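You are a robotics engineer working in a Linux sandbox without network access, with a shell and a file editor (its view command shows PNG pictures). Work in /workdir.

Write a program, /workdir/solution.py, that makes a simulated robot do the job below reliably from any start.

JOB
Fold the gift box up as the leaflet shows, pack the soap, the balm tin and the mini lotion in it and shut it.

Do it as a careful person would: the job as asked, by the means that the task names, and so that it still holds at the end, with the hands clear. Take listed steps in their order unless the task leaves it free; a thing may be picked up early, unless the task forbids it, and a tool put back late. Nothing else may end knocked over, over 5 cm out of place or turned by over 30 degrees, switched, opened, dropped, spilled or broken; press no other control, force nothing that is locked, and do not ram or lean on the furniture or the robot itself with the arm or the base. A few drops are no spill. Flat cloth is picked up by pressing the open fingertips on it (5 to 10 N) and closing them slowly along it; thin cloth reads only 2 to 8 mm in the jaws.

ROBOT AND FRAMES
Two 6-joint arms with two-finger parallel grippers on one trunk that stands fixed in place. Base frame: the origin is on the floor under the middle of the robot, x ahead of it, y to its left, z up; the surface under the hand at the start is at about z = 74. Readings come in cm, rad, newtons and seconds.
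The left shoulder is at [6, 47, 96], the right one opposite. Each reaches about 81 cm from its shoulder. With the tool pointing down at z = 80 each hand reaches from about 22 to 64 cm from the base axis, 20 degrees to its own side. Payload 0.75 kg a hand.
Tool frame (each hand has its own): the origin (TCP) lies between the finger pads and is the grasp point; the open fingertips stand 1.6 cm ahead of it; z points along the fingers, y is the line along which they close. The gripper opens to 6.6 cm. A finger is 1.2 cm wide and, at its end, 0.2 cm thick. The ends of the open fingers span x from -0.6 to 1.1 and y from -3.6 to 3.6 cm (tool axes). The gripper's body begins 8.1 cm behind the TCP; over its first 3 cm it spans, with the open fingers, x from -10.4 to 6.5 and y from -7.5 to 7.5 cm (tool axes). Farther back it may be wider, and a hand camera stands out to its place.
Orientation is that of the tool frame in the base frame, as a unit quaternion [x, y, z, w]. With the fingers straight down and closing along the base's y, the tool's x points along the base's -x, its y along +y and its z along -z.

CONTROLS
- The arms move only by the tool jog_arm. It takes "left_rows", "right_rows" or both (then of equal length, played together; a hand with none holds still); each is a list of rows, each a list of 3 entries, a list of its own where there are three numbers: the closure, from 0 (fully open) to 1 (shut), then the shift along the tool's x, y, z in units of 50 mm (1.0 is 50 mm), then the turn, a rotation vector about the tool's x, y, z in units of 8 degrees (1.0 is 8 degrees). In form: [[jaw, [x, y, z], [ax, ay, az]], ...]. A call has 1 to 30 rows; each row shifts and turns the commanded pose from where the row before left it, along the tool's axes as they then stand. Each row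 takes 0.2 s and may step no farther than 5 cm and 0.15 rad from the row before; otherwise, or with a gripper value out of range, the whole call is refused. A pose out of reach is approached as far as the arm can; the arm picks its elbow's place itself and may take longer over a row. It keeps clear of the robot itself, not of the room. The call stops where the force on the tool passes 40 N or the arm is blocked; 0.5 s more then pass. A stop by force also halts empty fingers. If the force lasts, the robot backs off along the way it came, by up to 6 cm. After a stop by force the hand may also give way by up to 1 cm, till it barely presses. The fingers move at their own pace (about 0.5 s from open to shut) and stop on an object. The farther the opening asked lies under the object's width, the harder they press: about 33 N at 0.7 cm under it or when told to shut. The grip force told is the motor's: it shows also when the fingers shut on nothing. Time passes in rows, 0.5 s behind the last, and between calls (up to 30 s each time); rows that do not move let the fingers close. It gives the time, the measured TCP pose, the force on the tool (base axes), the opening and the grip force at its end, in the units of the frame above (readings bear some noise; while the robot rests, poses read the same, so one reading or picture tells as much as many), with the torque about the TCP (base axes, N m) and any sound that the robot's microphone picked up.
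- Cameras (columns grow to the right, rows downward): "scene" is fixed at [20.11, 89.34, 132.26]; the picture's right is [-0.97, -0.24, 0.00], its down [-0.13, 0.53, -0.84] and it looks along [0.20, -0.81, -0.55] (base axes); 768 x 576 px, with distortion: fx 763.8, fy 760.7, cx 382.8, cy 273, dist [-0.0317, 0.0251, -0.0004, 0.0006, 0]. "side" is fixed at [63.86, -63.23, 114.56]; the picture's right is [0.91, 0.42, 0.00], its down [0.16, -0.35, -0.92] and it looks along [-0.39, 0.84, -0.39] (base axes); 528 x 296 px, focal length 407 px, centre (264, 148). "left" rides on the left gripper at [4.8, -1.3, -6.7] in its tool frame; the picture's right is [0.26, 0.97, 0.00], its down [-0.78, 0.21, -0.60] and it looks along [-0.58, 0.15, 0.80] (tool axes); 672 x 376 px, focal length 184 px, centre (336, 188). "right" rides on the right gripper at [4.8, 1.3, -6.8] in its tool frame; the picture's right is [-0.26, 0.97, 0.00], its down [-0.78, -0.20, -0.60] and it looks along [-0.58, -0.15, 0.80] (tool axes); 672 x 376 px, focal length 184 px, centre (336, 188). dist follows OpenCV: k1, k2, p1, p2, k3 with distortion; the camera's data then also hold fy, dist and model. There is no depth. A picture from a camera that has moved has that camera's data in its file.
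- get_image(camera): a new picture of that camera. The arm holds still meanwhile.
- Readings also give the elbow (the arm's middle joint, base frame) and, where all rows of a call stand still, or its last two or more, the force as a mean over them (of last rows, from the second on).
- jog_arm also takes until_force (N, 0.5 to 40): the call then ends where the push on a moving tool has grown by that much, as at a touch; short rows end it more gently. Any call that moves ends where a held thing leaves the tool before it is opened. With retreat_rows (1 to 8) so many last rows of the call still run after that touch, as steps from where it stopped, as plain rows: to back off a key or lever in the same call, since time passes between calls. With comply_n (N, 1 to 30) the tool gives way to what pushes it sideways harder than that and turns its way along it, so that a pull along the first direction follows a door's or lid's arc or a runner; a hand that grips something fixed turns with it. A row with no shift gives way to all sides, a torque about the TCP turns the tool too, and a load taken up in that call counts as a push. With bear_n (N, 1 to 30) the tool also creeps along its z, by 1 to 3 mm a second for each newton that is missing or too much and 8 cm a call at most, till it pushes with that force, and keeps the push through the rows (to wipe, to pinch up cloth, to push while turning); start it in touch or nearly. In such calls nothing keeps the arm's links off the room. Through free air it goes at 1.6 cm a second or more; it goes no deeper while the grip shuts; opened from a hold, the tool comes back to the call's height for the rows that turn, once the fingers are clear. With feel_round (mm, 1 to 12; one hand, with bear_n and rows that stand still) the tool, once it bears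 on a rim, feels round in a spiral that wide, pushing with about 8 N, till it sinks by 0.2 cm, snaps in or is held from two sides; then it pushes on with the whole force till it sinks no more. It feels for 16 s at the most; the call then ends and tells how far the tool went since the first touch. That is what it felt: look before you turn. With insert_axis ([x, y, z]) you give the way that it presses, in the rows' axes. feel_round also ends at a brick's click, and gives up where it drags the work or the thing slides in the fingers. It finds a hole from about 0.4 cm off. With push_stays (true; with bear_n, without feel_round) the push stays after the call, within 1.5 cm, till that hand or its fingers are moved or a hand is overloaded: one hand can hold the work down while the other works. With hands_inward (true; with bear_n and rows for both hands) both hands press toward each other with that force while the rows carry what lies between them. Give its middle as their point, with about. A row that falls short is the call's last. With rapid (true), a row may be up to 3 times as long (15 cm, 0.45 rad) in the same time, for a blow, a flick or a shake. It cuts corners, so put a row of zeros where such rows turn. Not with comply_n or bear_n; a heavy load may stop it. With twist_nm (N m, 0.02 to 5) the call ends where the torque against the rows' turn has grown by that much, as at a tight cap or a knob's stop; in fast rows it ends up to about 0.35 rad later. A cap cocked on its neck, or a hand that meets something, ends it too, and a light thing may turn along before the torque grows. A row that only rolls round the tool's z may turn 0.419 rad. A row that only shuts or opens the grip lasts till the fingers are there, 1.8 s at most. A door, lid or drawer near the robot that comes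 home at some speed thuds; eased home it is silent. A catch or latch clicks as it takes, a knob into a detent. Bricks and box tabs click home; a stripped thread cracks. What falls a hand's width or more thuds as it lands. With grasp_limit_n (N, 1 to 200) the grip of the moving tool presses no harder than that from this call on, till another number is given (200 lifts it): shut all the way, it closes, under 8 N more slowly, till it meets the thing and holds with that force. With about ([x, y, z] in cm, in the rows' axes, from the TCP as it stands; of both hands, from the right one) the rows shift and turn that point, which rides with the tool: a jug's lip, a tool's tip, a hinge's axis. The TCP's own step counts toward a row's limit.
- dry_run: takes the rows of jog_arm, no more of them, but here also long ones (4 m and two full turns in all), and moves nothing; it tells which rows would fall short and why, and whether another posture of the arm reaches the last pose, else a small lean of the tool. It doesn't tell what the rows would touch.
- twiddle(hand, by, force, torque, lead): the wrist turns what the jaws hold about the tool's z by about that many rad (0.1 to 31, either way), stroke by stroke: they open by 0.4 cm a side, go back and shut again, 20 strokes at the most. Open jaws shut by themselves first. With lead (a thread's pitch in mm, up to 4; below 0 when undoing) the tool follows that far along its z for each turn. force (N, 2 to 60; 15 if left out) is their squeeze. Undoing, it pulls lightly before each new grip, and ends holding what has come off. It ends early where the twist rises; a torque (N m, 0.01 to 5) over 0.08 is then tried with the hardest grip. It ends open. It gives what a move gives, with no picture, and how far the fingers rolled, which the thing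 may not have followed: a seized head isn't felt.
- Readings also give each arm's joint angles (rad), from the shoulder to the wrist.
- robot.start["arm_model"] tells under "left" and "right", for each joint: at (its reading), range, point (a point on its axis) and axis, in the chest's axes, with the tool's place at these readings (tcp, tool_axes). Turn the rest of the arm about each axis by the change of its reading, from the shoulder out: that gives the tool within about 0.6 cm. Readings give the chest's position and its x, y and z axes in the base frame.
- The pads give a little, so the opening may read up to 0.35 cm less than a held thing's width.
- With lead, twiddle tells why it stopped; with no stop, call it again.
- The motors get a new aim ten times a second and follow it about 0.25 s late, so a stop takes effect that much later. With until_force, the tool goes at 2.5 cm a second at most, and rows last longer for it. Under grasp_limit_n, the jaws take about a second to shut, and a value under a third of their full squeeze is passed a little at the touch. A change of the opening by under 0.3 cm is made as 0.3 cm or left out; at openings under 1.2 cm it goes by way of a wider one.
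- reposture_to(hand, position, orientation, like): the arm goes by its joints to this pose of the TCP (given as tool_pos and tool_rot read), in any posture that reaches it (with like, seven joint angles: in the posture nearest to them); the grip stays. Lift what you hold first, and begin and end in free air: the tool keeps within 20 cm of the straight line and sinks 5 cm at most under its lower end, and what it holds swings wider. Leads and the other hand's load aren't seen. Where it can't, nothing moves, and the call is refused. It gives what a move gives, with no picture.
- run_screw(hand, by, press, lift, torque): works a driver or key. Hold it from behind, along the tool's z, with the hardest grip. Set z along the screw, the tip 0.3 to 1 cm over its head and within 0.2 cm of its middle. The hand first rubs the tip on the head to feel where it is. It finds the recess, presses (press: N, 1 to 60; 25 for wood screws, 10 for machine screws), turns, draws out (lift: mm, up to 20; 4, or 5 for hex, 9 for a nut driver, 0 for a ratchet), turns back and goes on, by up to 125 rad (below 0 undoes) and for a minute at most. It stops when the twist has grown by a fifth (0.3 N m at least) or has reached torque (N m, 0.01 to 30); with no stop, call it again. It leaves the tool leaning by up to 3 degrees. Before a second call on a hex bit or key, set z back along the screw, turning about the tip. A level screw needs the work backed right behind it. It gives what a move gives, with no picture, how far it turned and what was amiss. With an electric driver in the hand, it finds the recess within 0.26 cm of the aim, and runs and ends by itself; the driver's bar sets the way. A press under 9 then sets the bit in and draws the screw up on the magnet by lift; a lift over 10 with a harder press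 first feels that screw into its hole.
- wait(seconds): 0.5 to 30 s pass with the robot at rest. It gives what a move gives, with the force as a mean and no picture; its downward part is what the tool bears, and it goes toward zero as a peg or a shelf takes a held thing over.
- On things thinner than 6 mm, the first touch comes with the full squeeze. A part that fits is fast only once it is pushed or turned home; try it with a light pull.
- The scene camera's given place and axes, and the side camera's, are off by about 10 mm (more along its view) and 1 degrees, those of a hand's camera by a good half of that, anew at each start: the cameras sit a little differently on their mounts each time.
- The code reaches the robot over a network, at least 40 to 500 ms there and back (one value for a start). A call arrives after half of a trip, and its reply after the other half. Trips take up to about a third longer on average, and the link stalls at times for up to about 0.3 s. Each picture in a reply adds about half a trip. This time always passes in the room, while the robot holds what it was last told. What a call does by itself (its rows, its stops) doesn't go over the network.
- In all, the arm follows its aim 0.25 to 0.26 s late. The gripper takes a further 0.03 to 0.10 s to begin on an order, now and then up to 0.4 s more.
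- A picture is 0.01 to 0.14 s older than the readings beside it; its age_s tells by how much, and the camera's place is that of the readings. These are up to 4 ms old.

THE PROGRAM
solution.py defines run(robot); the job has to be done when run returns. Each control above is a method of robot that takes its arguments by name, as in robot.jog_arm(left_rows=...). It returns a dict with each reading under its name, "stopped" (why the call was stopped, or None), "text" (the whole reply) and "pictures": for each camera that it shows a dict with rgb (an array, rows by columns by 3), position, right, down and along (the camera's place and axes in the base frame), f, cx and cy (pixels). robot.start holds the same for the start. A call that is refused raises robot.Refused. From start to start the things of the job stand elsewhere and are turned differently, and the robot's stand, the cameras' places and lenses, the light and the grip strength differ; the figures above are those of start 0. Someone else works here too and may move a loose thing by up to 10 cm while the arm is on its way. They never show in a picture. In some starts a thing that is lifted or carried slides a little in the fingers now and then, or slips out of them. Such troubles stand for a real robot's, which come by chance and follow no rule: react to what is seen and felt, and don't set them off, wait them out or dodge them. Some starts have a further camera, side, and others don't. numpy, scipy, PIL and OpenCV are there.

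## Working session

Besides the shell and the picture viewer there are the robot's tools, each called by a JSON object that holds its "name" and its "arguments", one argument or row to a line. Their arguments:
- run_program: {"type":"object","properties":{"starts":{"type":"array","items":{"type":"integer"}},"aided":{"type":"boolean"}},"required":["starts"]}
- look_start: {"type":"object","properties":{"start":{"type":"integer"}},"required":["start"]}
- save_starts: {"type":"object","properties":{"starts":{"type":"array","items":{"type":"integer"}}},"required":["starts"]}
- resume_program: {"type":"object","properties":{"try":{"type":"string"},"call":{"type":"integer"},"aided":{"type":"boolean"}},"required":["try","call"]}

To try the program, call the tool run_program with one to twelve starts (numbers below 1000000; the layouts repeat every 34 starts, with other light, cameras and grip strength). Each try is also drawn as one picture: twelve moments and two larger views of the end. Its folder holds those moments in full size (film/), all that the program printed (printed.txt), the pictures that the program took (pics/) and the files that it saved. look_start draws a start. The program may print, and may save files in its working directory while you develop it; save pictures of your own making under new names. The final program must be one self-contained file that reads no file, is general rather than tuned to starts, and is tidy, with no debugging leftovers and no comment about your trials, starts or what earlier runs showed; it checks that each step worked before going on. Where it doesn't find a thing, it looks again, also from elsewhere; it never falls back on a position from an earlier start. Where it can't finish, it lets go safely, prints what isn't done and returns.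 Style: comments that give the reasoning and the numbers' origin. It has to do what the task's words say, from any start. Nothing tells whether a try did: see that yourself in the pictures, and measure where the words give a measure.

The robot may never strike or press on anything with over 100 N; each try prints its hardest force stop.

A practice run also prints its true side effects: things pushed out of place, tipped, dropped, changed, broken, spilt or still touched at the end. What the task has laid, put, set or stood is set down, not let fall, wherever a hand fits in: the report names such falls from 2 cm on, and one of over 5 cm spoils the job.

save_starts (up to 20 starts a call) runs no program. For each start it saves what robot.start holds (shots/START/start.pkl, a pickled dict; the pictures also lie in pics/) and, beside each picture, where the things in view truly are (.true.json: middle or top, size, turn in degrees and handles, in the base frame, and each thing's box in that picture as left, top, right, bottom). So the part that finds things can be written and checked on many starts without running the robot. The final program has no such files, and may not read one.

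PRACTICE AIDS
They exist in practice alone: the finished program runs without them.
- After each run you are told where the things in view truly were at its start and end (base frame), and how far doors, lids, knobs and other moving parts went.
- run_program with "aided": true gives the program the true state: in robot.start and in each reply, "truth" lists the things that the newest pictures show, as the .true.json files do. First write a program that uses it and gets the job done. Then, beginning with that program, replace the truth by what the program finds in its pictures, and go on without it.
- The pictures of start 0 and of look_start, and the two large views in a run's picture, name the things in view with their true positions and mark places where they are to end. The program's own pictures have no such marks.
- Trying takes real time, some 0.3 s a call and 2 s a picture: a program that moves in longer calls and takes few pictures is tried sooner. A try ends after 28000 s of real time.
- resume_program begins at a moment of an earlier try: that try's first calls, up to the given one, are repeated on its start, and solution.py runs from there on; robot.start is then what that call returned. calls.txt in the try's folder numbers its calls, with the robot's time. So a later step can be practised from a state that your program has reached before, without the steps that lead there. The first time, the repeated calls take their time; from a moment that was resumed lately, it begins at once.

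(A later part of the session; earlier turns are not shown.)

```bash
cd /workdir; for r in 035 036 037 038; do echo == $r; dev/lg 200 runs/${r}_start33 | cut -c1-190; done; echo == 041; dev/lg 200 runs/041_start33 | head -18 | cut -c1-190; cat dev/sim.py | head -60
```

```text
== 035
#100 over l -5.3,2.2,2.7 e 0.3,0.2,0.0 F -12,5,17 | 0.1,0.0,0.4 fs=70 nbe=-5 nfe=-5 ns=141 
#101 dwell | 0.3,0.0,-0.6 fs=70 nbe=-23 nfe=-23 ns=146 
#102 rest l -11.5,1.3,9.1 e 0.2,-0.1,0.1 F 0,2,-2 | 0.3,0.0,-0.6 fs=70 nbe=-10 nfe=-10 
#103 see left n140 0.94 fs=74 ns=77 | 0.1,0.1,-0.3 fs=70 nbe=-10 nfe=-10 ns=87
#106 over l 5.7,0.7,2.7 e 0.1,-0.3,0.1 F 11,-2,4 | -0.1,0.2,0.7 fbe=-3 ffe=-3 fs=139 nbe=-10 nfe=-10 
#107 dwell | -0.2,0.2,0.7 fbe=-11 ffe=-11 fs=142 nbe=-10 nfe=-10 
#108 rest l 12.0,0.4,9.2 e 0.3,-0.1,0.2 F 0,0,-2 | -0.2,0.2,0.7 fs=84 nbe=-10 nfe=-10 
#109 see left n0 0.65 fs=82 ns=77 | -0.2,0.2,0.7 fs=84 nbe=-10 nfe=-10 ns=87
#112 ear80 l -5.5,8.5,2.5 e 0.2,0.3,0.1 F 0,1,-2 w6.0 | 1.7,-0.1,-5.3 T1 bw=-4 fs=84 l=3 nbe=15 nfe=-10 ns=109 
#113 ear120 l -6.1,3.6,2.2 e -0.2,0.2,-0.2 F -3,4,1 w6.0 | 1.7,-0.1,-5.3 fs=84 nbe=3 nfe=-10 ns=113 
#114 pinch l -8.7,3.1,2.5 e -0.0,-0.1,0.1 F -1,0,-2 w1.3 | 1.7,-0.1,-5.3 fs=84 nbe=3 nfe=-10 
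#115 rest l -8.6,9.0,8.5 e -0.0,-0.0,-0.0 F 0,-1,-2 | 1.9,-0.1,-6.3 fs=84 nbe=3 nfe=-10 
#116 see left n0 0.65 fs=82 ns=80 nbe=96 | 1.9,-0.1,-6.3 fs=84 nbe=3 nfe=-10 ns=87
#119 ear80 l 5.3,7.4,2.4 e -0.4,-0.8,-0.0 F -5,1,0 w6.0 | 1.9,-0.1,-6.3 fbe=39 fs=85 nbe=3 nfe=-10 
#120 ear120 l 6.3,3.9,2.4 e 0.4,0.5,0.0 F -0,4,0 w6.0 | 2.4,-0.2,-7.3 T1 fbe=39 fs=80 nbe=3 nfe=-10 
#121 pinch l 9.3,3.8,1.7 e 0.6,0.6,-0.7 F 1,-0,-1 w4.5 | 1.9,-0.1,-6.3 fbe=39 fs=85 nbe=3 nfe=-10 ['stopped in row 2 (right hand): the force on the tool passed its limit at 40 N (the reading
#122 rest l 8.9,8.5,9.5 e 0.3,-0.5,1.0 F -0,1,-2 | 0.9,-0.2,-5.3 fbe=39 fs=85 nbe=3 nfe=-10 
#123 see left n111 0.97 fs=82 nbe=96 | 0.2,-0.3,0.5 fbe=39 fs=85 nbe=3 nfe=-10 ns=87
#126 ear80 l 5.9,-7.3,2.3 e 0.2,0.9,-0.1 F -4,2,2 w6.0 | -5.5,1.4,6.5 fbe=39 nbe=3 nfe=-10 
#127 ear120 l 6.3,-2.6,2.3 e 0.4,0.8,-0.1 F 5,-2,-2 w6.0 | -6.0,3.0,11.5 fbe=39 fs=84 nbe=3 nfe=-10 
#128 pinch l 8.8,-2.6,2.2 e 0.2,0.6,-0.2 F 6,-1,-2 w1.3 | -6.0,3.0,11.5 fbe=39 fs=84 nbe=3 nfe=-10 
#129 rest l 8.7,-8.4,8.2 e 0.1,0.6,-0.3 F -0,-0,-1 | -6.6,2.9,10.5 fbe=39 fs=85 nbe=3 nfe=-10 
#130 see left n0 0.97 fs=80 nbe=96 | -6.6,2.9,10.5 fbe=39 fs=85 nbe=3 nfe=-10 ns=87
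#133 ear80 l -5.1,-8.3,2.8 e 0.6,-0.1,0.4 F 3,-2,-2 w6.0 | -6.6,2.9,10.5 fbe=39 fs=85 nbe=3 nfe=-10 ns=83 
#134 ear120 l -5.6,-3.8,2.8 e 0.3,-0.4,0.4 F 2,-2,-1 w6.0 | -6.6,2.9,10.5 fbe=39 fs=85 nbe=3 nfe=-10 ns=83 
#135 pinch l -8.0,-3.8,3.0 e 0.6,-0.6,0.6 F -0,1,-1 w1.3 | -6.6,2.9,10.5 fbe=39 fs=85 nbe=3 nfe=-10 ns=83 
#136 rest l -8.2,-9.4,9.0 e 0.4,-0.4,0.5 F 1,1,-2 | -6.6,2.9,10.5 fbe=39 fs=85 nbe=3 nfe=-10 ns=83 
#137 see left n0 0.97 fs=80 ns=80 nbe=96 | -6.6,2.9,10.5 fbe=39 fs=85 nbe=3 nfe=-10 ns=83
#140 grip l -8.5,2.0,2.1 e 0.1,-0.0,0.3 F -0,-0,2 | -6.6,2.9,10.5 fbe=39 fs=85 nbe=3 nfe=-10 ns=83 
#141 tilt l -8.3,-2.8,8.7 e 0.3,0.5,0.3 F -3,2,1 | -6.6,2.9,10.5 fbe=39 fs=85 nbe=3 nfe=-10 ns=83 
#142 down l -8.9,2.3,1.6 e -0.3,0.3,-0.2 F 1,-1,0 | -6.6,2.9,10.5 fbe=39 fs=85 nbe=3 nfe=-10 ns=83 
#143 see right n0 0.97 fs=80 ns=80 nbe=96 | -6.6,2.9,10.5 fbe=39 fs=85 nbe=3 nfe=-10 ns=83
== 036
#112 hold r 2.8,-15.3,0.2 e -0.2,0.0,-0.0 F -4,-7,24 | -0.2,0.3,0.7 fs=84 nbe=-10 nfe=-10 
#113 see left n88 0.91 fs=85 nfe=-9 nbe=-5 | -0.1,-0.1,-0.1 fs=84 nbe=-10 nfe=-10 ns=87
#117 grip l 9.1,11.2,2.5 e -0.2,0.2,-0.3 F -1,1,1 | -0.2,-0.0,-0.1 fbe=-3 fs=82 nbe=-10 nfe=-10 
#118 turn l 6.8,2.5,3.1 e -0.0,-0.2,-0.0 F -4,3,1 | 0.0,-0.0,-0.1 T1 fbe=150 fs=82 nbe=-10 nfe=-10 
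#119 dwell | 0.0,-0.0,-0.1 fbe=150 fs=82 nbe=-10 nfe=-10 
#120 back l 4.5,6.7,3.3 e -0.0,-0.0,-0.1 F 3,-1,-3 | 0.0,-0.0,-0.1 fs=82 nbe=-10 nfe=-10 
#121 rest l 5.0,6.6,8.8 e -0.1,-0.1,-0.2 F 1,0,-2 w2.3 | 0.0,-0.0,-0.1 fs=82 nbe=-10 nfe=-10 
#122 see left n111 0.90 fs=84 fbe=96 nfe=-9 nbe=-5 | -0.1,-0.1,0.2 fs=82 nbe=-10 nfe=-10 ns=87
#126 grip l -9.2,11.2,2.6 e 0.0,0.1,-0.2 F -2,1,1 | 0.0,-0.0,0.2 fs=82 nbe=-3 nfe=-10 ns=82 
#127 turn l -6.5,2.4,3.1 e 0.3,-0.2,-0.0 F 1,0,0 | 0.0,-0.0,0.2 fs=82 nbe=149 nfe=-10 ns=82 
#128 dwell | 0.0,-0.0,0.2 fs=82 nbe=149 nfe=-10 ns=82 
#129 back l -4.2,6.7,3.6 e 0.3,-0.0,0.2 F 4,-2,-4 | 0.0,-0.0,0.2 T1 fs=82 nfe=-10 ns=82 
#130 rest l -4.8,6.8,9.1 e 0.2,0.0,0.1 F -0,0,-3 w2.3 | 0.0,-0.0,0.2 fs=82 nbe=86 nfe=-10 ns=82 
#131 see left n147 0.82 fs=84 fbe=96 ns=81 nfe=-9 nbe=84 | 0.1,-0.1,0.3 fs=82 nbe=86 nfe=-10 ns=82
#135 grip l -9.2,-11.0,2.6 e 0.1,0.1,-0.2 F 0,-0,2 | 0.1,-0.1,0.3 fs=82 nbe=86 nfe=-4 ns=81 
#136 turn l -6.8,-3.0,3.2 e 0.0,-0.4,0.1 F 3,-5,-4 | 0.2,-0.1,-0.7 fs=82 fw=-4 nbe=86 nfe=150 ns=81 
#137 dwell | 0.2,-0.1,-0.7 fs=82 fw=-4 iw=3 nbe=86 nfe=151 ns=81 
#138 back l -4.6,-6.7,3.2 e -0.0,-0.0,-0.2 F -2,2,0 | 0.2,-0.0,-0.7 fs=82 nbe=86 ns=81 
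#139 rest l -4.9,-6.5,9.0 e 0.1,0.3,0.0 F 0,0,-2 w2.3 | 0.2,-0.0,-0.7 fs=82 nbe=86 ns=81 
#140 see left n136 0.83 fs=84 fbe=96 ns=78 nbe=84 | -0.2,0.2,-0.6 fs=82 nbe=86 ns=81
#144 grip l 9.1,-10.9,2.5 e -0.1,0.1,-0.3 F -2,4,1 | -0.2,0.2,-0.6 ffe=-3 fs=82 nbe=86 ns=81 
#145 turn l 6.7,-2.7,3.4 e -0.1,-0.0,0.3 F -2,1,-2 | -0.2,0.1,-0.6 T1 ffe=149 fs=82 fw=-4 iw=3 nbe=86 ns=81 
#146 dwell | -0.2,0.1,-0.6 T1 ffe=149 fs=82 fw=-4 iw=3 nbe=86 ns=81 
#147 back l 4.6,-6.7,3.7 e 0.0,0.0,0.3 F -5,3,-2 | -0.2,0.1,-0.6 fs=82 fw=-6 iw=4 nbe=86 ns=81 
#148 rest l 5.0,-6.8,8.9 e -0.1,-0.0,-0.1 F 0,-0,-2 w2.3 | -0.2,0.2,-0.6 ffe=86 fs=82 nbe=86 ns=81 
#149 see left n137 0.94 fs=83 fbe=96 ns=78 | -0.2,0.1,-0.3 ffe=86 fs=82 nbe=86 ns=81
#152 grip l -8.8,2.1,1.8 e -0.2,0.1,-0.0 F -2,1,2 | -0.2,0.1,-0.3 ffe=86 fs=82 nbe=79 
#153 tilt l -8.7,-3.0,8.4 e -0.1,0.3,-0.0 F -2,4,4 | -0.3,-2.8,-0.3 T54 ffe=85 fs=82 fw=54 nbe=79 
#154 down l -8.8,2.1,1.8 e -0.1,0.1,0.0 F -0,-2,7 | -0.2,0.1,-0.3 ffe=85 fs=82 nbe=79 
#155 see right n47 0.76 fs=83 fbe=96 ns=78 | -0.3,-0.2,0.5 ffe=85 fs=82 nbe=79 ns=90
== 037
#154 hold r 5.8,-15.3,0.2 e 0.3,-0.3,-0.1 F -4,-8,25 | -0.1,0.2,-0.3 ffe=86 fs=82 nbe=86 ns=81 
#155 see left n0 0.64 fs=83 fbe=96 ns=78 | -0.1,0.2,-0.3 ffe=86 fs=82 nbe=86 ns=81
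#158 grip l -8.8,0.1,1.8 e -0.1,0.1,-0.1 F -3,1,3 | -0.1,0.2,-0.3 ffe=86 fs=82 nbe=86 ns=86 
#159 tilt l -8.9,-6.5,7.4 e -0.1,0.2,0.1 F -2,4,2 | -0.4,-4.7,0.7 T73 ffe=86 fs=81 fw=70 nbe=86 ns=86 
#160 dwell | -0.4,-4.7,0.7 T73 ffe=86 fs=81 fw=70 nbe=86 ns=86 
#161 down l -8.9,0.2,1.8 e -0.1,0.2,-0.1 F 1,0,3 | -0.1,0.2,-0.3 ffe=85 fs=81 nbe=86 nfe=86 ns=86 
#162 flap r 5.3,-17.0,9.1 e -0.2,0.0,-0.9 F 5,5,-2 | -0.2,0.2,-0.3 ffe=85 fs=81 fw=12 nbe=86 nfe=86 
#164 carry l -8.9,0.1,1.9 e -0.1,0.1,0.0 F -2,3,1 | -0.2,0.2,0.0 fbe=86 ffe=85 fs=81 fw=12 nbe=86 nfe=86 ns=86 
#165 free l -9.1,3.0,9.0 e -0.1,0.0,0.0 F -1,-1,-2 w3.3 | -0.2,0.2,0.0 fbe=86 ffe=85 fs=81 fw=12 nbe=86 nfe=86 ns=86 
#166 see left n100 0.91 fs=83 fbe=94 fw=30 | 0.2,0.0,-0.2 fbe=86 ffe=85 fs=81 fw=12 nbe=86 nfe=86 ns=86
#169 hold l -0.0,3.2,0.1 e -0.0,0.2,-0.2 F -4,4,22 | 0.2,0.0,-0.2 fbe=86 ffe=85 fs=81 fw=12 nbe=86 nfe=86 ns=86 
#173 K1 r -0.2,-14.1,3.9 e -0.2,0.2,0.3 F -4,-2,1 | 0.2,0.0,-0.2 fbe=86 ffe=85 fs=81 fw=12 nbe=86 nfe=86 ns=86 
#174 K2 r -0.5,-10.3,6.2 e -0.5,0.4,0.2 F -1,-1,-1 | 0.2,0.0,-0.2 fbe=86 ffe=85 fs=81 fw=12 nbe=86 nfe=86 ns=86 
#175 K3 r -0.5,-7.1,7.7 e -0.5,0.5,0.4 F -2,-3,1 w2.2 | 0.2,0.0,-0.2 fbe=86 ffe=85 fs=81 fw=12 nbe=86 nfe=86 ns=86 
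#176 K4 r -0.8,-5.0,7.8 e -0.8,0.4,-0.0 F -2,-3,1 w3.6 | 0.2,0.0,-0.2 fbe=86 ffe=85 fs=81 fw=12 nbe=86 nfe=86 ns=86 
#177 K5 r -0.9,-4.9,5.3 e -0.9,-0.4,-1.2 F -2,-5,1 w4.2 | 0.2,0.0,-0.2 fbe=86 ffe=85 fs=81 fw=12 nbe=86 nfe=86 ns=86 
#178 K6 r -0.7,-5.2,3.2 e -0.7,-0.9,-1.7 F -3,-5,1 w4.8 | 0.2,0.0,-0.2 fbe=86 ffe=85 fs=81 fw=12 nbe=86 nfe=86 ns=86 
#179 K7 r -0.1,-5.5,1.7 e -0.1,-1.5,-1.8 F -1,-5,1 w4.5 | 0.2,0.0,-0.2 fbe=86 ffe=85 fs=81 fw=12 nbe=86 nfe=86 ns=86 
#180 K8 r -0.0,-5.8,0.7 e -0.0,-1.3,-1.1 F -1,-0,3 w4.0 | 0.2,0.0,-0.2 fbe=86 ffe=85 fs=81 nbe=86 nfe=86 ns=86 
#181 K9 r -0.2,-6.2,1.3 e -0.2,-0.1,0.0 F -4,-6,1 w1.0 | 0.2,0.0,-0.2 fbe=86 ffe=85 fs=81 fw=12 nbe=86 nfe=86 ns=86 
#182 K10 r -0.1,-6.6,1.4 e -0.1,-0.1,0.1 F -4,-6,1 | 0.2,0.0,-0.2 fbe=86 ffe=85 fs=81 fw=12 nbe=86 nfe=86 ns=86 
#183 open r -0.0,-6.5,1.5 e -0.0,0.1,0.2 F 0,1,1 w3.3 | 0.2,0.0,-0.2 fbe=86 ffe=85 fs=81 fw=12 nbe=86 nfe=86 ns=86 
#184 up r -0.3,-6.7,8.7 e -0.3,-0.1,-0.3 F 0,1,-2 w3.3 | 0.2,0.0,-0.2 fbe=86 ffe=85 fs=81 fw=12 nbe=86 nfe=86 ns=86 
#186 see left n121 0.97 fs=85 ffe=86 fbe=93 fw=95 wt=90 iw=90 | 0.0,-0.1,-0.3 fbe=86 ffe=85 fs=81 fw=12 nbe=86 nfe=86 ns=86
== 038
#158 grip l -8.8,-0.0,2.0 e -0.0,-0.0,0.1 F -2,2,2 | -0.1,0.2,-0.3 ffe=86 fs=82 nbe=86 ns=86 
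#159 tilt l -8.9,-6.7,7.4 e -0.2,-0.0,0.2 F -1,1,3 | -0.4,-4.7,0.7 T72 ffe=85 fs=82 fw=69 nbe=86 nfe=86 ns=85 
#160 dwell | -0.4,-4.7,0.7 T72 ffe=85 fs=82 fw=69 nbe=86 nfe=86 ns=85 
#161 half l -9.1,-2.4,5.6 e -0.3,-0.0,0.0 F 5,-4,-2 | -0.3,-1.1,0.7 T34 ffe=85 fs=81 fw=32 nbe=86 nfe=86 ns=85 
#162 flap r 5.3,-17.8,10.1 e -0.2,0.2,-0.9 F 5,4,-2 | -0.4,-0.9,0.7 T34 ffe=85 fs=81 fw=34 nbe=86 nfe=86 ns=86 
#163 down l -8.9,-0.0,2.1 e -0.2,-0.0,0.2 F 0,0,5 | -0.2,0.0,-0.3 T1 fbe=86 ffe=85 fs=81 fw=34 nbe=86 nfe=86 ns=86 
#165 carry l -8.7,-0.0,2.1 e 0.1,-0.0,0.2 F -1,4,6 | 0.1,0.1,0.0 T1 fbe=86 ffe=85 fs=81 fw=34 nbe=86 nfe=86 ns=86 
#166 free l -9.4,2.8,9.2 e -0.3,-0.1,0.2 F -1,-1,-3 w3.3 | 0.1,0.1,0.0 fbe=86 ffe=85 fs=81 fw=34 nbe=86 nfe=86 ns=86 
#167 see left n112 0.84 fs=83 fbe=93 nfe=85 fw=30 | 0.3,0.1,0.7 fbe=86 ffe=85 fs=81 fw=34 nbe=86 nfe=86 ns=86
#170 hold l -0.1,3.2,0.1 e -0.1,0.2,-0.1 F -6,6,25 | 0.3,0.1,0.7 fbe=86 ffe=85 fs=81 fw=34 nbe=86 nfe=86 ns=86 
#174 K1 r -0.2,-14.1,3.8 e -0.2,0.2,0.2 F -1,-2,1 | 0.3,-0.0,0.7 fbe=86 ffe=85 fs=81 fw=37 nbe=86 nfe=86 ns=86 
#175 K2 r -0.3,-10.5,6.1 e -0.3,0.2,0.1 F -1,-2,1 | 0.3,-0.0,0.7 fbe=86 ffe=85 fs=81 fw=61 iw=3 nbe=86 nfe=86 ns=86 wt=3 
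#176 K3 r -0.2,-7.3,7.6 e -0.2,0.3,0.3 F -2,-4,1 w2.2 | 0.3,-0.0,0.7 fbe=86 fs=81 iw=3 nbe=86 ns=86 wt=4 
#177 K4 r -0.1,-5.6,7.7 e -0.1,-0.2,-0.1 F -3,-8,3 w3.5 | 0.3,-0.0,0.7 fbe=86 ffe=98 fs=81 iw=12 nbe=86 nfe=108 ns=85 wt=17 
#178 K5 r -0.1,-4.4,6.8 e -0.1,0.1,0.3 F 0,-2,6 w4.4 | 0.3,-0.0,0.7 fbe=86 ffe=97 fs=81 iw=12 nbe=86 nfe=100 ns=85 wt=46 
#179 K6 r -0.1,-4.4,4.7 e -0.1,-0.1,-0.2 F -1,-3,8 w4.8 | 0.3,-0.0,0.7 fbe=86 fw=84 iw=13 nbe=86 wt=93 
#180 K7 r -0.1,-4.4,3.3 e -0.1,-0.4,-0.2 F -2,-3,8 w4.4 | 0.3,-0.0,0.7 fbe=86 iw=37 nbe=86 wt=97 
#181 K8 r -0.1,-5.0,1.6 e -0.1,-0.5,-0.2 F -0,3,7 w3.8 | 0.3,-0.0,0.7 fbe=86 iw=61 nbe=86 wt=97 
#182 K9 r -0.2,-5.8,1.7 e -0.2,0.3,0.4 F -2,-6,2 w2.0 | 0.3,-0.3,-0.3 fbe=86 iw=64 nbe=86 wt=96 
#183 K10 r -0.2,-6.4,1.7 e -0.2,0.2,0.4 F -3,-7,2 w2.0 | 0.3,-0.3,-0.3 fbe=86 iw=65 nbe=86 wt=95 
#184 open r -0.2,-6.3,1.9 e -0.2,0.3,0.6 F -1,-1,2 w3.3 | 0.3,-0.3,-0.3 fbe=86 iw=56 nbe=86 wt=94 
#185 up r -0.5,-6.6,8.7 e -0.5,-0.0,-0.3 F 1,1,-3 w3.3 | 0.3,-0.3,-0.3 fbe=86 ffe=86 fs=85 fw=50 iw=34 nbe=86 wt=55 
#187 see left n106 0.94 ffe=86 fbe=93 fw=96 wt=90 iw=90 | -0.1,-0.1,-0.3 fbe=86 ffe=86 fs=85 fw=50 iw=34 nbe=86 wt=55
== 041
#170 hold l 0.1,4.5,0.1 e 0.1,0.2,-0.2 F -3,2,22 | 0.3,0.1,0.7 fbe=86 ffe=85 fs=81 fw=34 nbe=86 nfe=86 ns=86 
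#174 K1 r -0.1,-14.1,3.8 e -0.1,0.2,0.2 F -1,-4,2 | 0.3,0.1,0.7 fbe=86 ffe=85 fs=81 fw=37 nbe=86 nfe=86 ns=86 
#175 K2 r -0.2,-10.4,6.3 e -0.2,0.3,0.3 F -1,-1,-1 | 0.3,0.1,0.7 fbe=86 ffe=85 fs=81 fw=61 iw=3 nbe=86 nfe=86 ns=86 wt=3 
#176 K3 r -0.3,-7.7,7.8 e -0.3,0.3,0.2 F -2,-4,0 w2.2 | 0.3,0.1,0.7 fbe=86 fs=81 fw=84 iw=3 nbe=86 ns=86 wt=4 
#177 K4 r -0.1,-6.1,8.0 e -0.1,-0.2,0.0 F -3,-7,3 w3.6 | 0.3,0.1,0.7 fbe=86 fs=81 iw=9 nbe=86 nfe=95 ns=86 wt=12 
#178 K5 r -0.1,-4.5,7.0 e -0.1,0.2,0.4 F -2,-3,8 w4.4 | 0.3,0.1,0.7 fbe=86 ffe=96 fs=81 iw=12 nbe=86 nfe=103 ns=85 wt=42 
#179 K6 r -0.1,-4.4,4.7 e -0.1,-0.1,-0.2 F -1,-3,6 w4.8 | 0.3,0.1,0.7 fbe=86 fw=85 iw=12 nbe=86 wt=94 
#180 K7 r -0.0,-4.3,3.4 e -0.0,-0.3,-0.1 F -2,-3,7 w4.5 | 0.3,0.1,0.7 fbe=86 iw=34 nbe=86 wt=97 
#181 K8 r 0.3,-4.9,1.8 e 0.3,-0.5,0.0 F -4,-3,4 w3.7 | 0.3,0.1,0.7 fbe=86 iw=61 nbe=86 wt=98 
#182 K10 r 0.2,-6.4,2.1 e 0.2,-0.3,0.4 F -6,-14,4 w1.7 | 0.3,-0.1,0.7 fbe=86 iw=88 nbe=86 
#183 lam5 r 0.3,-6.7,2.1 e 0.3,-0.5,0.3 F 0,0,3 w0.9 | 0.3,-0.0,0.7 fbe=86 iw=112 nbe=86 wt=68 
#184 lam-5 r 0.3,-6.7,2.1 e 0.3,-0.1,0.3 F -2,-7,14 w0.9 | 0.3,-0.0,0.7 fbe=86 nbe=86 
#185 lam13 r 0.3,-6.5,2.0 e 0.3,0.0,0.2 F 6,10,-1 w1.2 | 0.3,-0.0,0.7 fbe=86 iw=109 nbe=86 wt=70 
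#186 lam-5 r 0.2,-6.8,2.0 e 0.2,-0.4,0.2 F -6,-11,16 w0.9 | 0.3,-0.1,-0.3 fbe=86 iw=109 nbe=86 wt=71 
#187 lam13 r 0.2,-6.6,2.0 e 0.2,-0.1,0.2 F 4,7,-1 w1.2 | 0.3,-0.1,-0.3 fbe=86 iw=113 nbe=86 wt=63 
#188 lam-6 r 0.1,-6.9,1.8 e 0.1,-0.5,-0.0 F -3,-8,20 w0.9 | 0.2,-0.2,-0.3 fbe=86 nbe=86 ['heard: click, click']
#189 level r 0.1,-6.9,1.7 e 0.1,-0.5,-0.1 F 3,6,-3 w0.9 | 0.2,-0.2,-0.3 fbe=86 nbe=86 
#192 regrip r -4.1,-6.5,3.1 e -0.1,0.1,0.4 F 0,-3,0 w0.8 | 0.3,0.1,-1.3 fbe=86 nbe=86 
"""My own stand-in for the robot and the card, built from measured numbers. usage: Sim(start).  """
import sys,os,math,pickle,numpy as np,mujoco,cv2
from scipy.spatial.transform import Rotation as Rot
V=lambda *a:np.array(a,float)
exec(open('/workdir/dev/kin.py').read())
HALF=V(.0028,.013,.007,.0045,.003,.0055); STIFF=V(88,250,220,50,80,15)
def sag(q): return V(0,-.023-.028*(math.sin(q[1]+A1)-.6),-.0065,0,-.003,0)
T=.135
def mir(p): return p+[(-x,y) for x,y in p[::-1]]
PAN={'base':(None,None,None,0,mir([(8.65,-6.9),(8.65,6.9)]))}
for n,g in(('right',1),('left',-1)):
    m=lambda p:[(g*x,y) for x,y in p]
    PAN[n+' side']=('base',(g*8.65,0),(0,-g),13.1,m([(8.65,-6.57),(13.41,-6.57),(13.41,6.57),(8.65,6.57)]))
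    PAN[n+' front ear']=(n+' side',(g*11,-6.57),(-1,0),4.4,m([(8.9,-6.57),(13.25,-6.57),(13.2,-10.7),(12.3,-12.4),(8.9,-12.4)]))
    PAN[n+' back ear']=(n+' side',(g*11,6.57),(1,0),4.4,m([(8.9,6.57),(13.25,6.57),(13.1,10),(12,11.95),(8.9,11.95)]))
PAN['front wall']=('base',(0,-6.9),(-1,0),17,mir([(8.6,-6.9),(8.6,-11.72)]))
PAN['wall top']=('front wall',(0,-11.72),(-1,0),17,mir([(8.4,-11.72),(8.4,-12.4)]))
PAN['inner wall']=('wall top',(0,-12.4),(-1,0),16.6,mir([(8.3,-12.4),(8.0,-16.9)]))
PAN['back wall']=('base',(0,6.9),(1,0),17,mir([(8.5,6.9),(8.5,11.71)]))
PAN['lid']=('back wall',(0,11.71),(1,0),16.3,mir([(8.17,11.71),(8.17,24.5)]))
for n,g in(('right',1),('left',-1)):
    PAN[n+' lid wing']=('lid',(g*8.17,18),(0,-g),11.7,[(g*x,y) for x,y in[(8.17,12.36),(9.3,12.7),(10.2,13.55),(11.17,14.88),(12.1,16.7),(12.1,22.27),(8.17,23.65)]])
PAN['lid flap']=('lid',(0,24.5),(1,0),14.8,mir([(7.66,24.5),(6.46,28.34)]))
S=lambda v:' '.join(f'{x:.6f}' for x in np.ravel(v))
ITEMS={'soap':(7.5,4.8,2.2),'balm tin':(4.9,4.9,2.0),'mini lotion':(3.8,10.1,2.2)}
def xml(mu=(1.0,.45)):
    meshes=[]
    def mesh(n,P): meshes.append(f'<mesh name="{n}" vertex="{S(np.array(P)/100)}"/>')
    def body(n):
        par,o,ax,ln,poly=PAN[n]; mesh(n,[(x,y,z) for x,y in poly for z in(-T,T)])
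        j='<freejoint name="base"/>' if par is None else f'<joint name="{n}" pos="{S(V(*o,0)/100)}" axis="{ax[0]} {ax[1]} 0" stiffness="{.0155*ln}" damping="{.0155*ln*.04}" frictionloss="{.0155*ln*.035}" armature="1e-4" solreffriction=".004 1" solimpfriction=".99 .999 .001"/>'
        return f'<body name="{n}">{j}<geom name="{n}" type="mesh" mesh="{n}" density="200" friction="{mu[1]}"/>'+''.join(body(k) for k in PAN if PAN[k][0]==n)+'</body>'
    for g in(-1,1): mesh(f'f{g}',[(.25+sx*(.6+.315*h),g*y,1.6-h) for h in(0,7.3) for sx in(-1,1) for y in(.105*h,.2+.424*h)])
    def arm(h):
        J=lambda i,ax:f'<joint name="{h}{i}" axis="{ax}" frictionloss="{HALF[i]*STIFF[i]}" damping="{STIFF[i]*.08}" armature="{STIFF[i]*.001}" solreffriction=".004 1" solimpfriction=".99 .999 .001"/><inertial pos="0 0 0" mass=".2" diaginertia=".001 .001 .001"/>'
        bx=lambda n,x0,x1,y,h0,h1:f'<geom name="{h} {n}" type="box" pos="{(x0+x1)/200} 0 {(1.6-(h0+h1)/2)/100}" size="{(x1-x0)/200} {y/100} {(h1-h0)/200}" mass=".01"/>'
        fing=''.join(f'<body gravcomp="1"><joint name="{h}f{g}" type="slide" axis="0 {g} 0" damping="150" armature="1" range="0 .033"/><geom name="{h} finger{g}" type="mesh" mesh="f{g}" mass=".02" friction="{mu[0]}"/></body>' for g in(-1,1))
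        q=Rot.from_matrix(R0).as_quat()
        return (f'<body gravcomp="1" pos="{S(SH[h]/100)}">{J(0,"0 0 1")}<body gravcomp="1">{J(1,"0 1 0")}<body gravcomp="1" pos=".06 0 .3" euler="0 -90 0">{J(2,"0 1 0")}<body gravcomp="1" pos=".3 0 0">{J(3,"1 0 0")}<body gravcomp="1">{J(4,"0 1 0")}<body gravcomp="1">{J(5,"1 0 0")}'
          f'<body gravcomp="1" name="{h} tool" pos="{L3/100} 0 0" quat="{q[3]} {S(q[:3])}">{bx("rail",-3,3.5,7.6,9.7,13)}{bx("cam",4.8,6.5,2.2,8.2,10.5)}{bx("block",-11,-6,2.2,11.2,16)}{fing}'+'</body>'*7)
    items=''.join(f'<body name="{n}"><freejoint name="{n}"/><geom name="{n}" mass=".06" friction=".5" '+(f'type="cylinder" size="{d[0]/200} {d[2]/200}"' if 'tin' in n else f'type="box" size="{S(V(*d)/200)}"')+'/></body>' for n,d in ITEMS.items())
    w=body('base')+arm('left')+arm('right')+items
    act=''.join(f'<position name="{h}{i}" joint="{h}{i}" kp="{STIFF[i]}"/>' for h in('left','right') for i in range(6))+''.join(f'<position joint="{h}f{g}" kp="9400" forcerange="-33 33"/>' for h in('left','right') for g in(-1,1))
    eq=''.join(f'<joint joint1="{h}f1" joint2="{h}f-1" solref=".004 1"/>' for h in('left','right'))
    return f'<mujoco><option timestep=".002" integrator="implicitfast" cone="elliptic" impratio="10"><flag multiccd="enable"/></option><default><geom solref=".004 1" solimp=".99 .999 .001"/></default><asset>{"".join(meshes)}</asset><worldbody><geom name="table" type="plane" pos="0 0 .74" size="2 2 1" friction="{mu[1]}"/>{w}</worldbody><actuator>{act}</actuator><equality>{eq}</equality></mujoco>'
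class Sim:
    def __init__(s,pose=(40,21,-5),folds={},err=0,seed=0,mu=(1.0,.45),items=None):
        s.m=m=mujoco.MjModel.from_xml_string(xml(mu)); s.d=d=mujoco.MjData(m); rng=np.random.default_rng(seed)
        d.qpos[:7]=[pose[0]/100,pose[1]/100,.74+T/100,math.cos(math.radians(pose[2]/2)),0,0,math.sin(math.radians(pose[2]/2))]
        s.H=[n for n in PAN if n!='base']; s.hi=np.array([m.joint(n).qposadr[0] for n in s.H])
        s.hj=np.array([m.joint(n).id for n in s.H]); s.My=np.array([.012*PAN[n][3] for n in s.H]); s.live=np.ones(len(s.H),bool)
        for n,v in folds.items(): i=m.joint(n).qposadr[0]; d.qpos[i]=m.qpos_spring[i]=math.radians(v)
        for k,n in enumerate(ITEMS):
            x,y,a=(*(V(*pose[:2])+Rz(math.radians(pose[2]))[:2,:2]@V(*[(-3,-1.8),(4,-1.8),(0,3.6)][k])),pose[2]+90*(k==2)) if items=='in' else items[n] if items else (41+9*k,-20,100 if k<2 else 10); i=m.joint(n).qposadr[0]; d.qpos[i:i+7]=[x/100,y/100,.7428+ITEMS[n][2]/200,math.cos(math.radians(a/2)),0,0,math.sin(math.radians(a/2))]
        s.A={}
        for k,h in enumerate(('left','right')):
            q=ik(h,V(35,25 if k==0 else -15,99),np.diag([-1.,1,-1])); i=m.joint(h+'0').qposadr[0]; d.qpos[i:i+6]=q; d.qpos[i+6:i+8]=.033
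            s.A[h]=dict(i=i,k=k,qc=q+sag(q),aim=q+sag(q),jaw=0.,off=rng.normal(0,err,3))
            m.body_pos[m.joint(h+'0').bodyid[0]]+=s.A[h]['off']/100
        s.latched=False
```

```bash
cd /workdir; ls runs/044_start33/pics runs/036_start33/pics; python3 - <<'E'
import cv2,glob,numpy as np
a=sorted(glob.glob('runs/044_start33/pics/*left.png')); b=sorted(glob.glob('runs/036_start33/pics/*left.png'))
ims=[cv2.imread(f) for f in (a[-1],b[-1],b[-2])]; out=[]
for im in ims:
    f=im.astype(float); red=(f[...,2]-f[...,1])/(f.sum(2)+12); ys,xs=np.nonzero(red[:,120:560]>.25); cx,cy=np.median(xs)+120,np.median(ys)
    c=lambda i:cv2.resize(cv2.getRectSubPix(i,(260,220),(cx,cy)),None,fx=2,fy=2,interpolation=cv2.INTER_CUBIC)
    out.append(np.vstack([c(im),c(cv2.cvtColor(((red+.1)*450).clip(0,255).astype(np.uint8),cv2.COLOR_GRAY2BGR))]))
cv2.imwrite('pics/s.png',np.hstack(out))
E
```

```text
runs/036_start33/pics:
139_left.json
139_left.png
143_left.json
143_left.png
154_left.json
154_left.png
164_left.json
164_left.png
175_left.json
175_left.png
185_left.json
185_left.png
192_right.json
192_right.png

runs/044_start33/pics:
274_left.json
274_left.png
277_left.json
277_left.png
278_scene.json
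278_scene.png
289_left.json
289_left.png
290_scene.json
290_scene.png
314_scene.json
314_scene.png
```

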